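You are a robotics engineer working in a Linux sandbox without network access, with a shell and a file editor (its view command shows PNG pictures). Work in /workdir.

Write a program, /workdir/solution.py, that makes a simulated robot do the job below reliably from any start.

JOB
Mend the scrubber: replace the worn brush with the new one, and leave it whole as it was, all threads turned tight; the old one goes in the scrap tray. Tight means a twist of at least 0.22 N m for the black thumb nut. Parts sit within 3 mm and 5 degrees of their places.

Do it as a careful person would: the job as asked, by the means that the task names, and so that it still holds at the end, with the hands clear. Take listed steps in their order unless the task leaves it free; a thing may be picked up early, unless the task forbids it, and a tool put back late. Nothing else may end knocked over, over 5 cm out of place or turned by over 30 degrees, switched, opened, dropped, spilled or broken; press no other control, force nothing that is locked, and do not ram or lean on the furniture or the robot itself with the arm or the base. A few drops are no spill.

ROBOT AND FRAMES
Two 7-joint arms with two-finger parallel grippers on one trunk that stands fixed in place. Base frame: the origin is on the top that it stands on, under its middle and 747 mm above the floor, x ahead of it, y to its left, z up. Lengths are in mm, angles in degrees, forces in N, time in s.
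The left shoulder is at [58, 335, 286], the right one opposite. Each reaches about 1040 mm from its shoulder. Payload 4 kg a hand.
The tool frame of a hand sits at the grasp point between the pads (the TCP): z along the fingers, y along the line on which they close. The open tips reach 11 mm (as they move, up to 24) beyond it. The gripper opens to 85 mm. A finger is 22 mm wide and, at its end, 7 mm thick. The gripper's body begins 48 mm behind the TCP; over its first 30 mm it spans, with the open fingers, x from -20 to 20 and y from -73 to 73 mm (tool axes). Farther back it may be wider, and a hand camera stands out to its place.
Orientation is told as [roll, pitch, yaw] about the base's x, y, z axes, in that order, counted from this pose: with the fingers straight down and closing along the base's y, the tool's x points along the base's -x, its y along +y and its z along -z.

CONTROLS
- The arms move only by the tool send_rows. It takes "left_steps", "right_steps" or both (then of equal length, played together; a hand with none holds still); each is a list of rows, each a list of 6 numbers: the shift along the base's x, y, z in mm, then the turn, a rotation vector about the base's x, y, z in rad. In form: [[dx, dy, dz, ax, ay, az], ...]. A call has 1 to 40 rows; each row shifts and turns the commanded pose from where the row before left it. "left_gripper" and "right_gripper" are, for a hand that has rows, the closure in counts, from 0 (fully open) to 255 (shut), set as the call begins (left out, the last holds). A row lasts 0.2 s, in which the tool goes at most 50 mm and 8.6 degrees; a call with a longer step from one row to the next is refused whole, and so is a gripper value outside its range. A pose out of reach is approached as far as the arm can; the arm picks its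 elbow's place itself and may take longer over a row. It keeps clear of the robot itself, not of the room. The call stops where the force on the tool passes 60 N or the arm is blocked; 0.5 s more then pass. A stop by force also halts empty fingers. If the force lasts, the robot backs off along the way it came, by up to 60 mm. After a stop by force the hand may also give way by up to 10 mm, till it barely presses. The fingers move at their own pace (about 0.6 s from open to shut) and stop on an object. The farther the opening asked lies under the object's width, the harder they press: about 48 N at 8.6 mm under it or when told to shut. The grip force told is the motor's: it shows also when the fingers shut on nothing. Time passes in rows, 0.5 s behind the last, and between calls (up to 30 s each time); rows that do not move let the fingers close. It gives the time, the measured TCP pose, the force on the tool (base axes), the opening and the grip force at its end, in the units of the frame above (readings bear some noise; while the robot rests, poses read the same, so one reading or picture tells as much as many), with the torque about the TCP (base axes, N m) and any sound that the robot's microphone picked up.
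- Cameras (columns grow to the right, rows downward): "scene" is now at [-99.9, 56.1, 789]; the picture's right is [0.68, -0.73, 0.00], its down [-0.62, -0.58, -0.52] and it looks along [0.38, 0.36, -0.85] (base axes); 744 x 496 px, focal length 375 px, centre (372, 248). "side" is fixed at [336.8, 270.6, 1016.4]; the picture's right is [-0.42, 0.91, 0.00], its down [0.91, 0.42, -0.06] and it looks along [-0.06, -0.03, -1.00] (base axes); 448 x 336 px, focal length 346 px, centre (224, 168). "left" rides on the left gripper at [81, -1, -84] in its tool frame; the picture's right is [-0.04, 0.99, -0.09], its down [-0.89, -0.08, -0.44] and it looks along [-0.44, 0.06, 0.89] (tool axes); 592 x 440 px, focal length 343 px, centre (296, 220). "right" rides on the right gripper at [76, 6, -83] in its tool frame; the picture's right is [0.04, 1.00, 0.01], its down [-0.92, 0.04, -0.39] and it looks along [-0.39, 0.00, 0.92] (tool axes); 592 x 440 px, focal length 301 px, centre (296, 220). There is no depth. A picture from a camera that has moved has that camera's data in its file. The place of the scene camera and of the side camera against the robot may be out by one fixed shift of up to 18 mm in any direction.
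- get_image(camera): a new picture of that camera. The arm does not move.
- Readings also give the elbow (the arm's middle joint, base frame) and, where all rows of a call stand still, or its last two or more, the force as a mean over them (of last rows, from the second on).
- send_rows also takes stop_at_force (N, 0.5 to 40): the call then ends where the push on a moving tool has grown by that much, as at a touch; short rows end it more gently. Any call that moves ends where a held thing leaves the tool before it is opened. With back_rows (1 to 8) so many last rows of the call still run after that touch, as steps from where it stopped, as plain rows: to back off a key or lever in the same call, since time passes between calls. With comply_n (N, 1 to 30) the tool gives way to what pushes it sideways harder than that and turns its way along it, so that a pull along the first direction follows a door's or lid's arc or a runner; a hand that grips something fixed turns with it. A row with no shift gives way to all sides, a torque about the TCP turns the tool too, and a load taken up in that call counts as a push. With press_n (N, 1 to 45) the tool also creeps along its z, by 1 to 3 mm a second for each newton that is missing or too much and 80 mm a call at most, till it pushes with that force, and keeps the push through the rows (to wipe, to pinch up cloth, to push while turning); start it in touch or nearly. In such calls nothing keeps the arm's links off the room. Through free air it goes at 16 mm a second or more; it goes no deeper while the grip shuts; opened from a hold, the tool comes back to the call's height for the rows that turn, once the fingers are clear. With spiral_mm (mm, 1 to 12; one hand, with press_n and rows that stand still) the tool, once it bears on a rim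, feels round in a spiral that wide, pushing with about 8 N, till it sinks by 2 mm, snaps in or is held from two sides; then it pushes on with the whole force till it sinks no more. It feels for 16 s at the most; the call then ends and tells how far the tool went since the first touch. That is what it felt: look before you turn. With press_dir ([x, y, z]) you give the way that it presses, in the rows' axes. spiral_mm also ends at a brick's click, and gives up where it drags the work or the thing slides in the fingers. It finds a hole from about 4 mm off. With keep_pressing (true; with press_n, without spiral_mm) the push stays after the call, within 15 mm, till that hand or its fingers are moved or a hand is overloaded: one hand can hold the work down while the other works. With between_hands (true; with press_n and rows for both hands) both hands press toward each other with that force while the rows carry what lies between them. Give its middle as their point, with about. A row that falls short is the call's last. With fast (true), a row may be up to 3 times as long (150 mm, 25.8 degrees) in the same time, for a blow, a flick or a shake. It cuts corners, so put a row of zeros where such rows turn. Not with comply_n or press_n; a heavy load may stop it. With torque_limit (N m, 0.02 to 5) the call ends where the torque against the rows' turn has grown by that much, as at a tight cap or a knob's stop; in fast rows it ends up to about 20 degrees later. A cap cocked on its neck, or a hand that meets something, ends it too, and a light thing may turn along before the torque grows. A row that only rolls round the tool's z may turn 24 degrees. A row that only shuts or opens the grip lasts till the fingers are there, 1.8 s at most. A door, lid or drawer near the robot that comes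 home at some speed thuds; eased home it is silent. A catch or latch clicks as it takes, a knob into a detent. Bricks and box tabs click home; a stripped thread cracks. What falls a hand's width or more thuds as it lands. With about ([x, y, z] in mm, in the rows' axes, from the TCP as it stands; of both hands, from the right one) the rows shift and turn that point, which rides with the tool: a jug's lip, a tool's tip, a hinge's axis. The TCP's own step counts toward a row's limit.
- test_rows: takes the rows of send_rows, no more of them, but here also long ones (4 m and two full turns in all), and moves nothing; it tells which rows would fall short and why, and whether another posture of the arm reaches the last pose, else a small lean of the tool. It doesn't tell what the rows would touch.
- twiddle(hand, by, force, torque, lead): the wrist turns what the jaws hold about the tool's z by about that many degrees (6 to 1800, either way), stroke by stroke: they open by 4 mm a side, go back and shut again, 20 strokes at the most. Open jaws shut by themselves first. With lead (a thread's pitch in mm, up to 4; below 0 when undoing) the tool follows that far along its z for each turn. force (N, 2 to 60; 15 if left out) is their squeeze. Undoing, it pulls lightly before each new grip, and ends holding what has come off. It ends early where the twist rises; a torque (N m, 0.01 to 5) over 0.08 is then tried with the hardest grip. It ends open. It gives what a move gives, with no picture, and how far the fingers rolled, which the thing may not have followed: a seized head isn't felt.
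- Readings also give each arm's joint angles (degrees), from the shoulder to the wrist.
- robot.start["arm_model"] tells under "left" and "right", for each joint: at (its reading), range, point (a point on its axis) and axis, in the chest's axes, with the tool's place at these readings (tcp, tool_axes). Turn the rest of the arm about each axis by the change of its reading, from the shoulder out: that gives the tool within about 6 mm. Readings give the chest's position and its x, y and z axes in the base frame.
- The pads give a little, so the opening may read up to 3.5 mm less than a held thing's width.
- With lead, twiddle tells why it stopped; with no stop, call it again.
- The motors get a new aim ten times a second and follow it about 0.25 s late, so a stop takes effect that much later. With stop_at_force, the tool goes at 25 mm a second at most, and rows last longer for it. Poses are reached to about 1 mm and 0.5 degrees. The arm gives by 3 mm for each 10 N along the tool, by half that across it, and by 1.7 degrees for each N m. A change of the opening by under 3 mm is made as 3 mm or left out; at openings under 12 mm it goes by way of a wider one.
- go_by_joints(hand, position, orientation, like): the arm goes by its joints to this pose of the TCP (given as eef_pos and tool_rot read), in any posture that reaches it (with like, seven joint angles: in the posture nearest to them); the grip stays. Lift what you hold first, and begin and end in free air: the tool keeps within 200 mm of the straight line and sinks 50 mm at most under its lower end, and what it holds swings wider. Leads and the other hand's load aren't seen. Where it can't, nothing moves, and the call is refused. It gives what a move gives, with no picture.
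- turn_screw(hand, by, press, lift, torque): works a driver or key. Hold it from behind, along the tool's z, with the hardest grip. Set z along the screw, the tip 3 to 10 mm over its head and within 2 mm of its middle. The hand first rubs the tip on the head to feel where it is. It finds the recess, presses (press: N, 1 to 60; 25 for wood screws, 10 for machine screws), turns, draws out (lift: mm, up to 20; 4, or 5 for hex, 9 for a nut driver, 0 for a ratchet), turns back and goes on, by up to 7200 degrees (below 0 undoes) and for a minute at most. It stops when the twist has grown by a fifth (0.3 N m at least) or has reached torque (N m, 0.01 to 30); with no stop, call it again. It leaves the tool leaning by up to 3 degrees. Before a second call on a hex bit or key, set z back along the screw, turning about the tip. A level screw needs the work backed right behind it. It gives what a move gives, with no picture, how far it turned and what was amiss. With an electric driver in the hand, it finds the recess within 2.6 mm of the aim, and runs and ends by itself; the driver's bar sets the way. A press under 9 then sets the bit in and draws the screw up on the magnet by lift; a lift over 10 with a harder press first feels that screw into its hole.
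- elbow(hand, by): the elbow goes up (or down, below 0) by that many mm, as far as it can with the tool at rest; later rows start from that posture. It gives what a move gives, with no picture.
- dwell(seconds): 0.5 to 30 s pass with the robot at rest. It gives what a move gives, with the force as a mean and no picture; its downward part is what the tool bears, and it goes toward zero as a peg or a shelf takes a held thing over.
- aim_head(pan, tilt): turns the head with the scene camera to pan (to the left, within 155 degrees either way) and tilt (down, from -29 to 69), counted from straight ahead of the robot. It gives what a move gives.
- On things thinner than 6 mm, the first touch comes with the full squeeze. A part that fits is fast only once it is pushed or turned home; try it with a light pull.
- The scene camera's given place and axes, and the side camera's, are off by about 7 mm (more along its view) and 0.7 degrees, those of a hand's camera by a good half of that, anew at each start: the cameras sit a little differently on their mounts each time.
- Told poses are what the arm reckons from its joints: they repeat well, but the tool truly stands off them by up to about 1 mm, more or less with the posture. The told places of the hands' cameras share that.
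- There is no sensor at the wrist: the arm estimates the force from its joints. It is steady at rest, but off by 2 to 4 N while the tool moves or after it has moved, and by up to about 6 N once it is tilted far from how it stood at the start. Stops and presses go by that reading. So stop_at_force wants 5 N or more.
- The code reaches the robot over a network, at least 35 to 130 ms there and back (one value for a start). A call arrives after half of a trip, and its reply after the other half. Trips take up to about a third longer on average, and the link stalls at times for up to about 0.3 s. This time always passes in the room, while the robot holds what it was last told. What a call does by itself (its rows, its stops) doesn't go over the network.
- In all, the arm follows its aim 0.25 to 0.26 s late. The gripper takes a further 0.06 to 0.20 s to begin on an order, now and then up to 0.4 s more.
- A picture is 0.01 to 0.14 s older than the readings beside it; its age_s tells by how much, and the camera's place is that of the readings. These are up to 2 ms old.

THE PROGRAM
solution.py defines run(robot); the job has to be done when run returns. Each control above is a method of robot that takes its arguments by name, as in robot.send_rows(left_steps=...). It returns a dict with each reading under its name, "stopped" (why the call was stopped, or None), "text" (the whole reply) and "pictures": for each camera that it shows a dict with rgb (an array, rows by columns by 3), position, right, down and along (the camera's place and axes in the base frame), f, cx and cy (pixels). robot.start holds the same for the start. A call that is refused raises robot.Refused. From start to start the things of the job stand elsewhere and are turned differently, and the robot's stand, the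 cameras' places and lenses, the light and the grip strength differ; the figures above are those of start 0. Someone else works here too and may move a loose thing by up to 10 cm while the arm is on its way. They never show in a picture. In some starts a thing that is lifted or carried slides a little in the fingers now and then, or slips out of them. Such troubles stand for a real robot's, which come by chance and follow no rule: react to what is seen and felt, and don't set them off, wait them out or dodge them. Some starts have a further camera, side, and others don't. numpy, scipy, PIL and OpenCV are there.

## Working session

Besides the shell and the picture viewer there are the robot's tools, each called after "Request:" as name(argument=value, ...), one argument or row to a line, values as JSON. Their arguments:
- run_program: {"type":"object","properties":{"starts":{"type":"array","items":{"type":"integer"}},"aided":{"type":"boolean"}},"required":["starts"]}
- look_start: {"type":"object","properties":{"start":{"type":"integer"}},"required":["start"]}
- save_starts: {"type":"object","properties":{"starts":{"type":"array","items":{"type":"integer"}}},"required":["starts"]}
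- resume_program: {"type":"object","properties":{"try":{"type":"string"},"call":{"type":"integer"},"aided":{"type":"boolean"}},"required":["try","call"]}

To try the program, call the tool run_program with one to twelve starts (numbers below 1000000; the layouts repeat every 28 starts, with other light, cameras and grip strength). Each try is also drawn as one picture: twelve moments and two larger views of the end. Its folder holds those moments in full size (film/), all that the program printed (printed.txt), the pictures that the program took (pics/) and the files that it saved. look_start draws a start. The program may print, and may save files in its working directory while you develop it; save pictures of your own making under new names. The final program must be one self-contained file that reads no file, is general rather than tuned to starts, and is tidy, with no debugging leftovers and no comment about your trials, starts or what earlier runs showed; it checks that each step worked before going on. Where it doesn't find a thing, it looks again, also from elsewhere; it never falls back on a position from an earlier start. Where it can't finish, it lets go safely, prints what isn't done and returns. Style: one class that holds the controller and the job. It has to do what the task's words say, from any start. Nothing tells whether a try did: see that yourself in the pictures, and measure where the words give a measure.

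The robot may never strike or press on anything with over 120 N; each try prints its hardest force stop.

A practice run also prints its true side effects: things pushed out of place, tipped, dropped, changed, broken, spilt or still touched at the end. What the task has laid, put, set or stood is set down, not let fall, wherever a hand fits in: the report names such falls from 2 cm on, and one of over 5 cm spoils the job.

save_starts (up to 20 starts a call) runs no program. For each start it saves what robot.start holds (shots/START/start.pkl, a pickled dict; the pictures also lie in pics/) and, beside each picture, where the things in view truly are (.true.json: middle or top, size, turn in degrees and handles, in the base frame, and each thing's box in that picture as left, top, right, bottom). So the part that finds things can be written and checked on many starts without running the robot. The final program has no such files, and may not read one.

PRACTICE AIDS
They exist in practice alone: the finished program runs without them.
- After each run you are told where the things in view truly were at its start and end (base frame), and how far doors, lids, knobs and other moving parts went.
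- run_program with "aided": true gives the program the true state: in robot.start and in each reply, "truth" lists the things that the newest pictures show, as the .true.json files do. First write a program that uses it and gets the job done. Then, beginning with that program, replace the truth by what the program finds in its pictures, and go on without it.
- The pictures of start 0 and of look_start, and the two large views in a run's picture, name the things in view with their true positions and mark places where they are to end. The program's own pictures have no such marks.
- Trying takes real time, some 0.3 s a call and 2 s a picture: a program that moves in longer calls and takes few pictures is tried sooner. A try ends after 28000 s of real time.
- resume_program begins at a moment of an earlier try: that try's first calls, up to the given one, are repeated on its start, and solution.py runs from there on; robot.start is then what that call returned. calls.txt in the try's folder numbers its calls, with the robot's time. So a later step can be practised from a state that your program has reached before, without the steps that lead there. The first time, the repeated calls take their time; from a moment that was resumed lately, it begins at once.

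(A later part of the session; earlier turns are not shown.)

View /workdir/runs/028_start518/film.png

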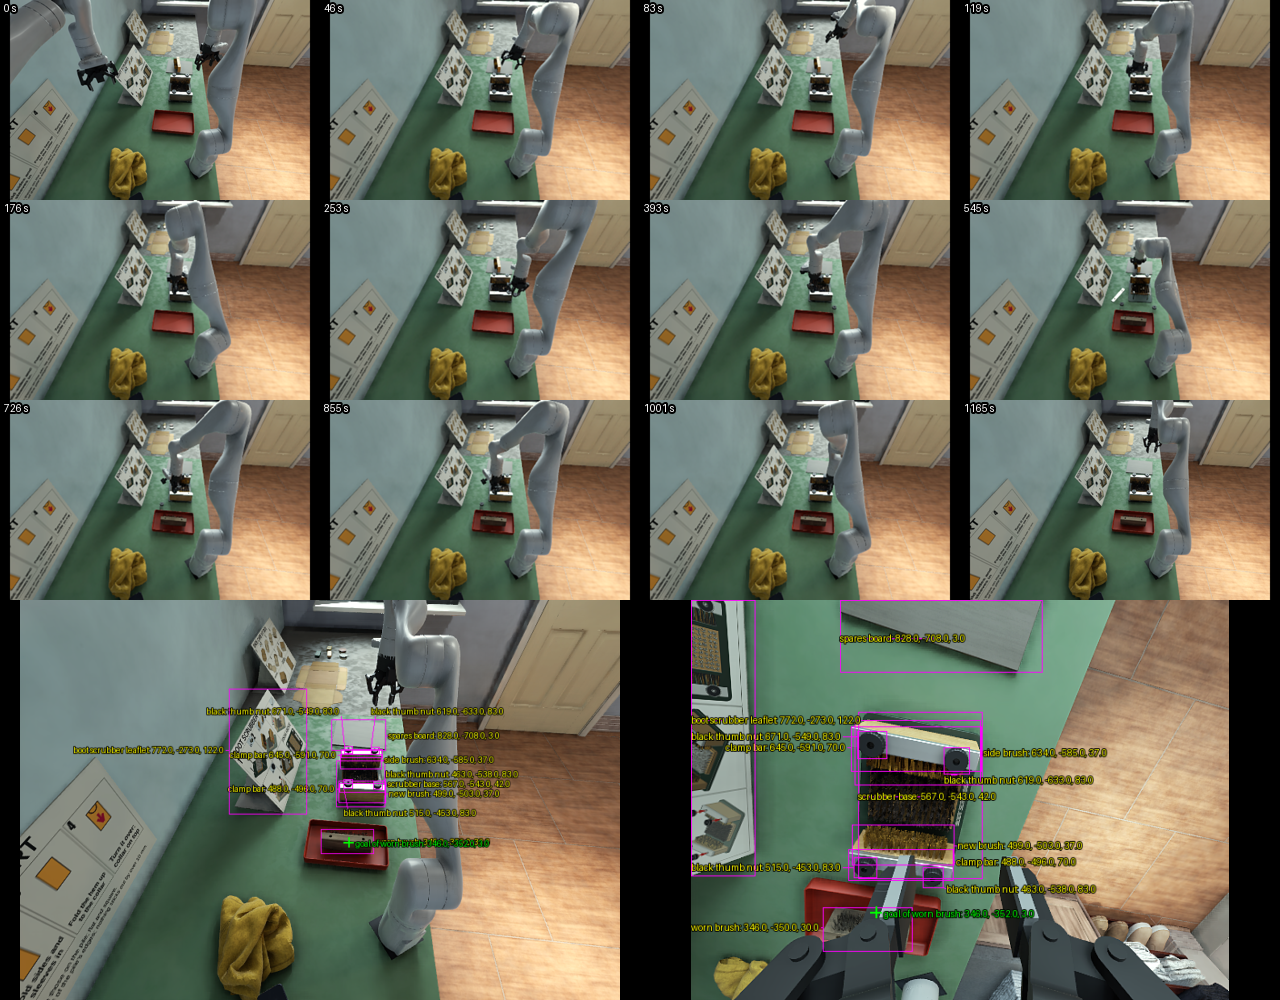

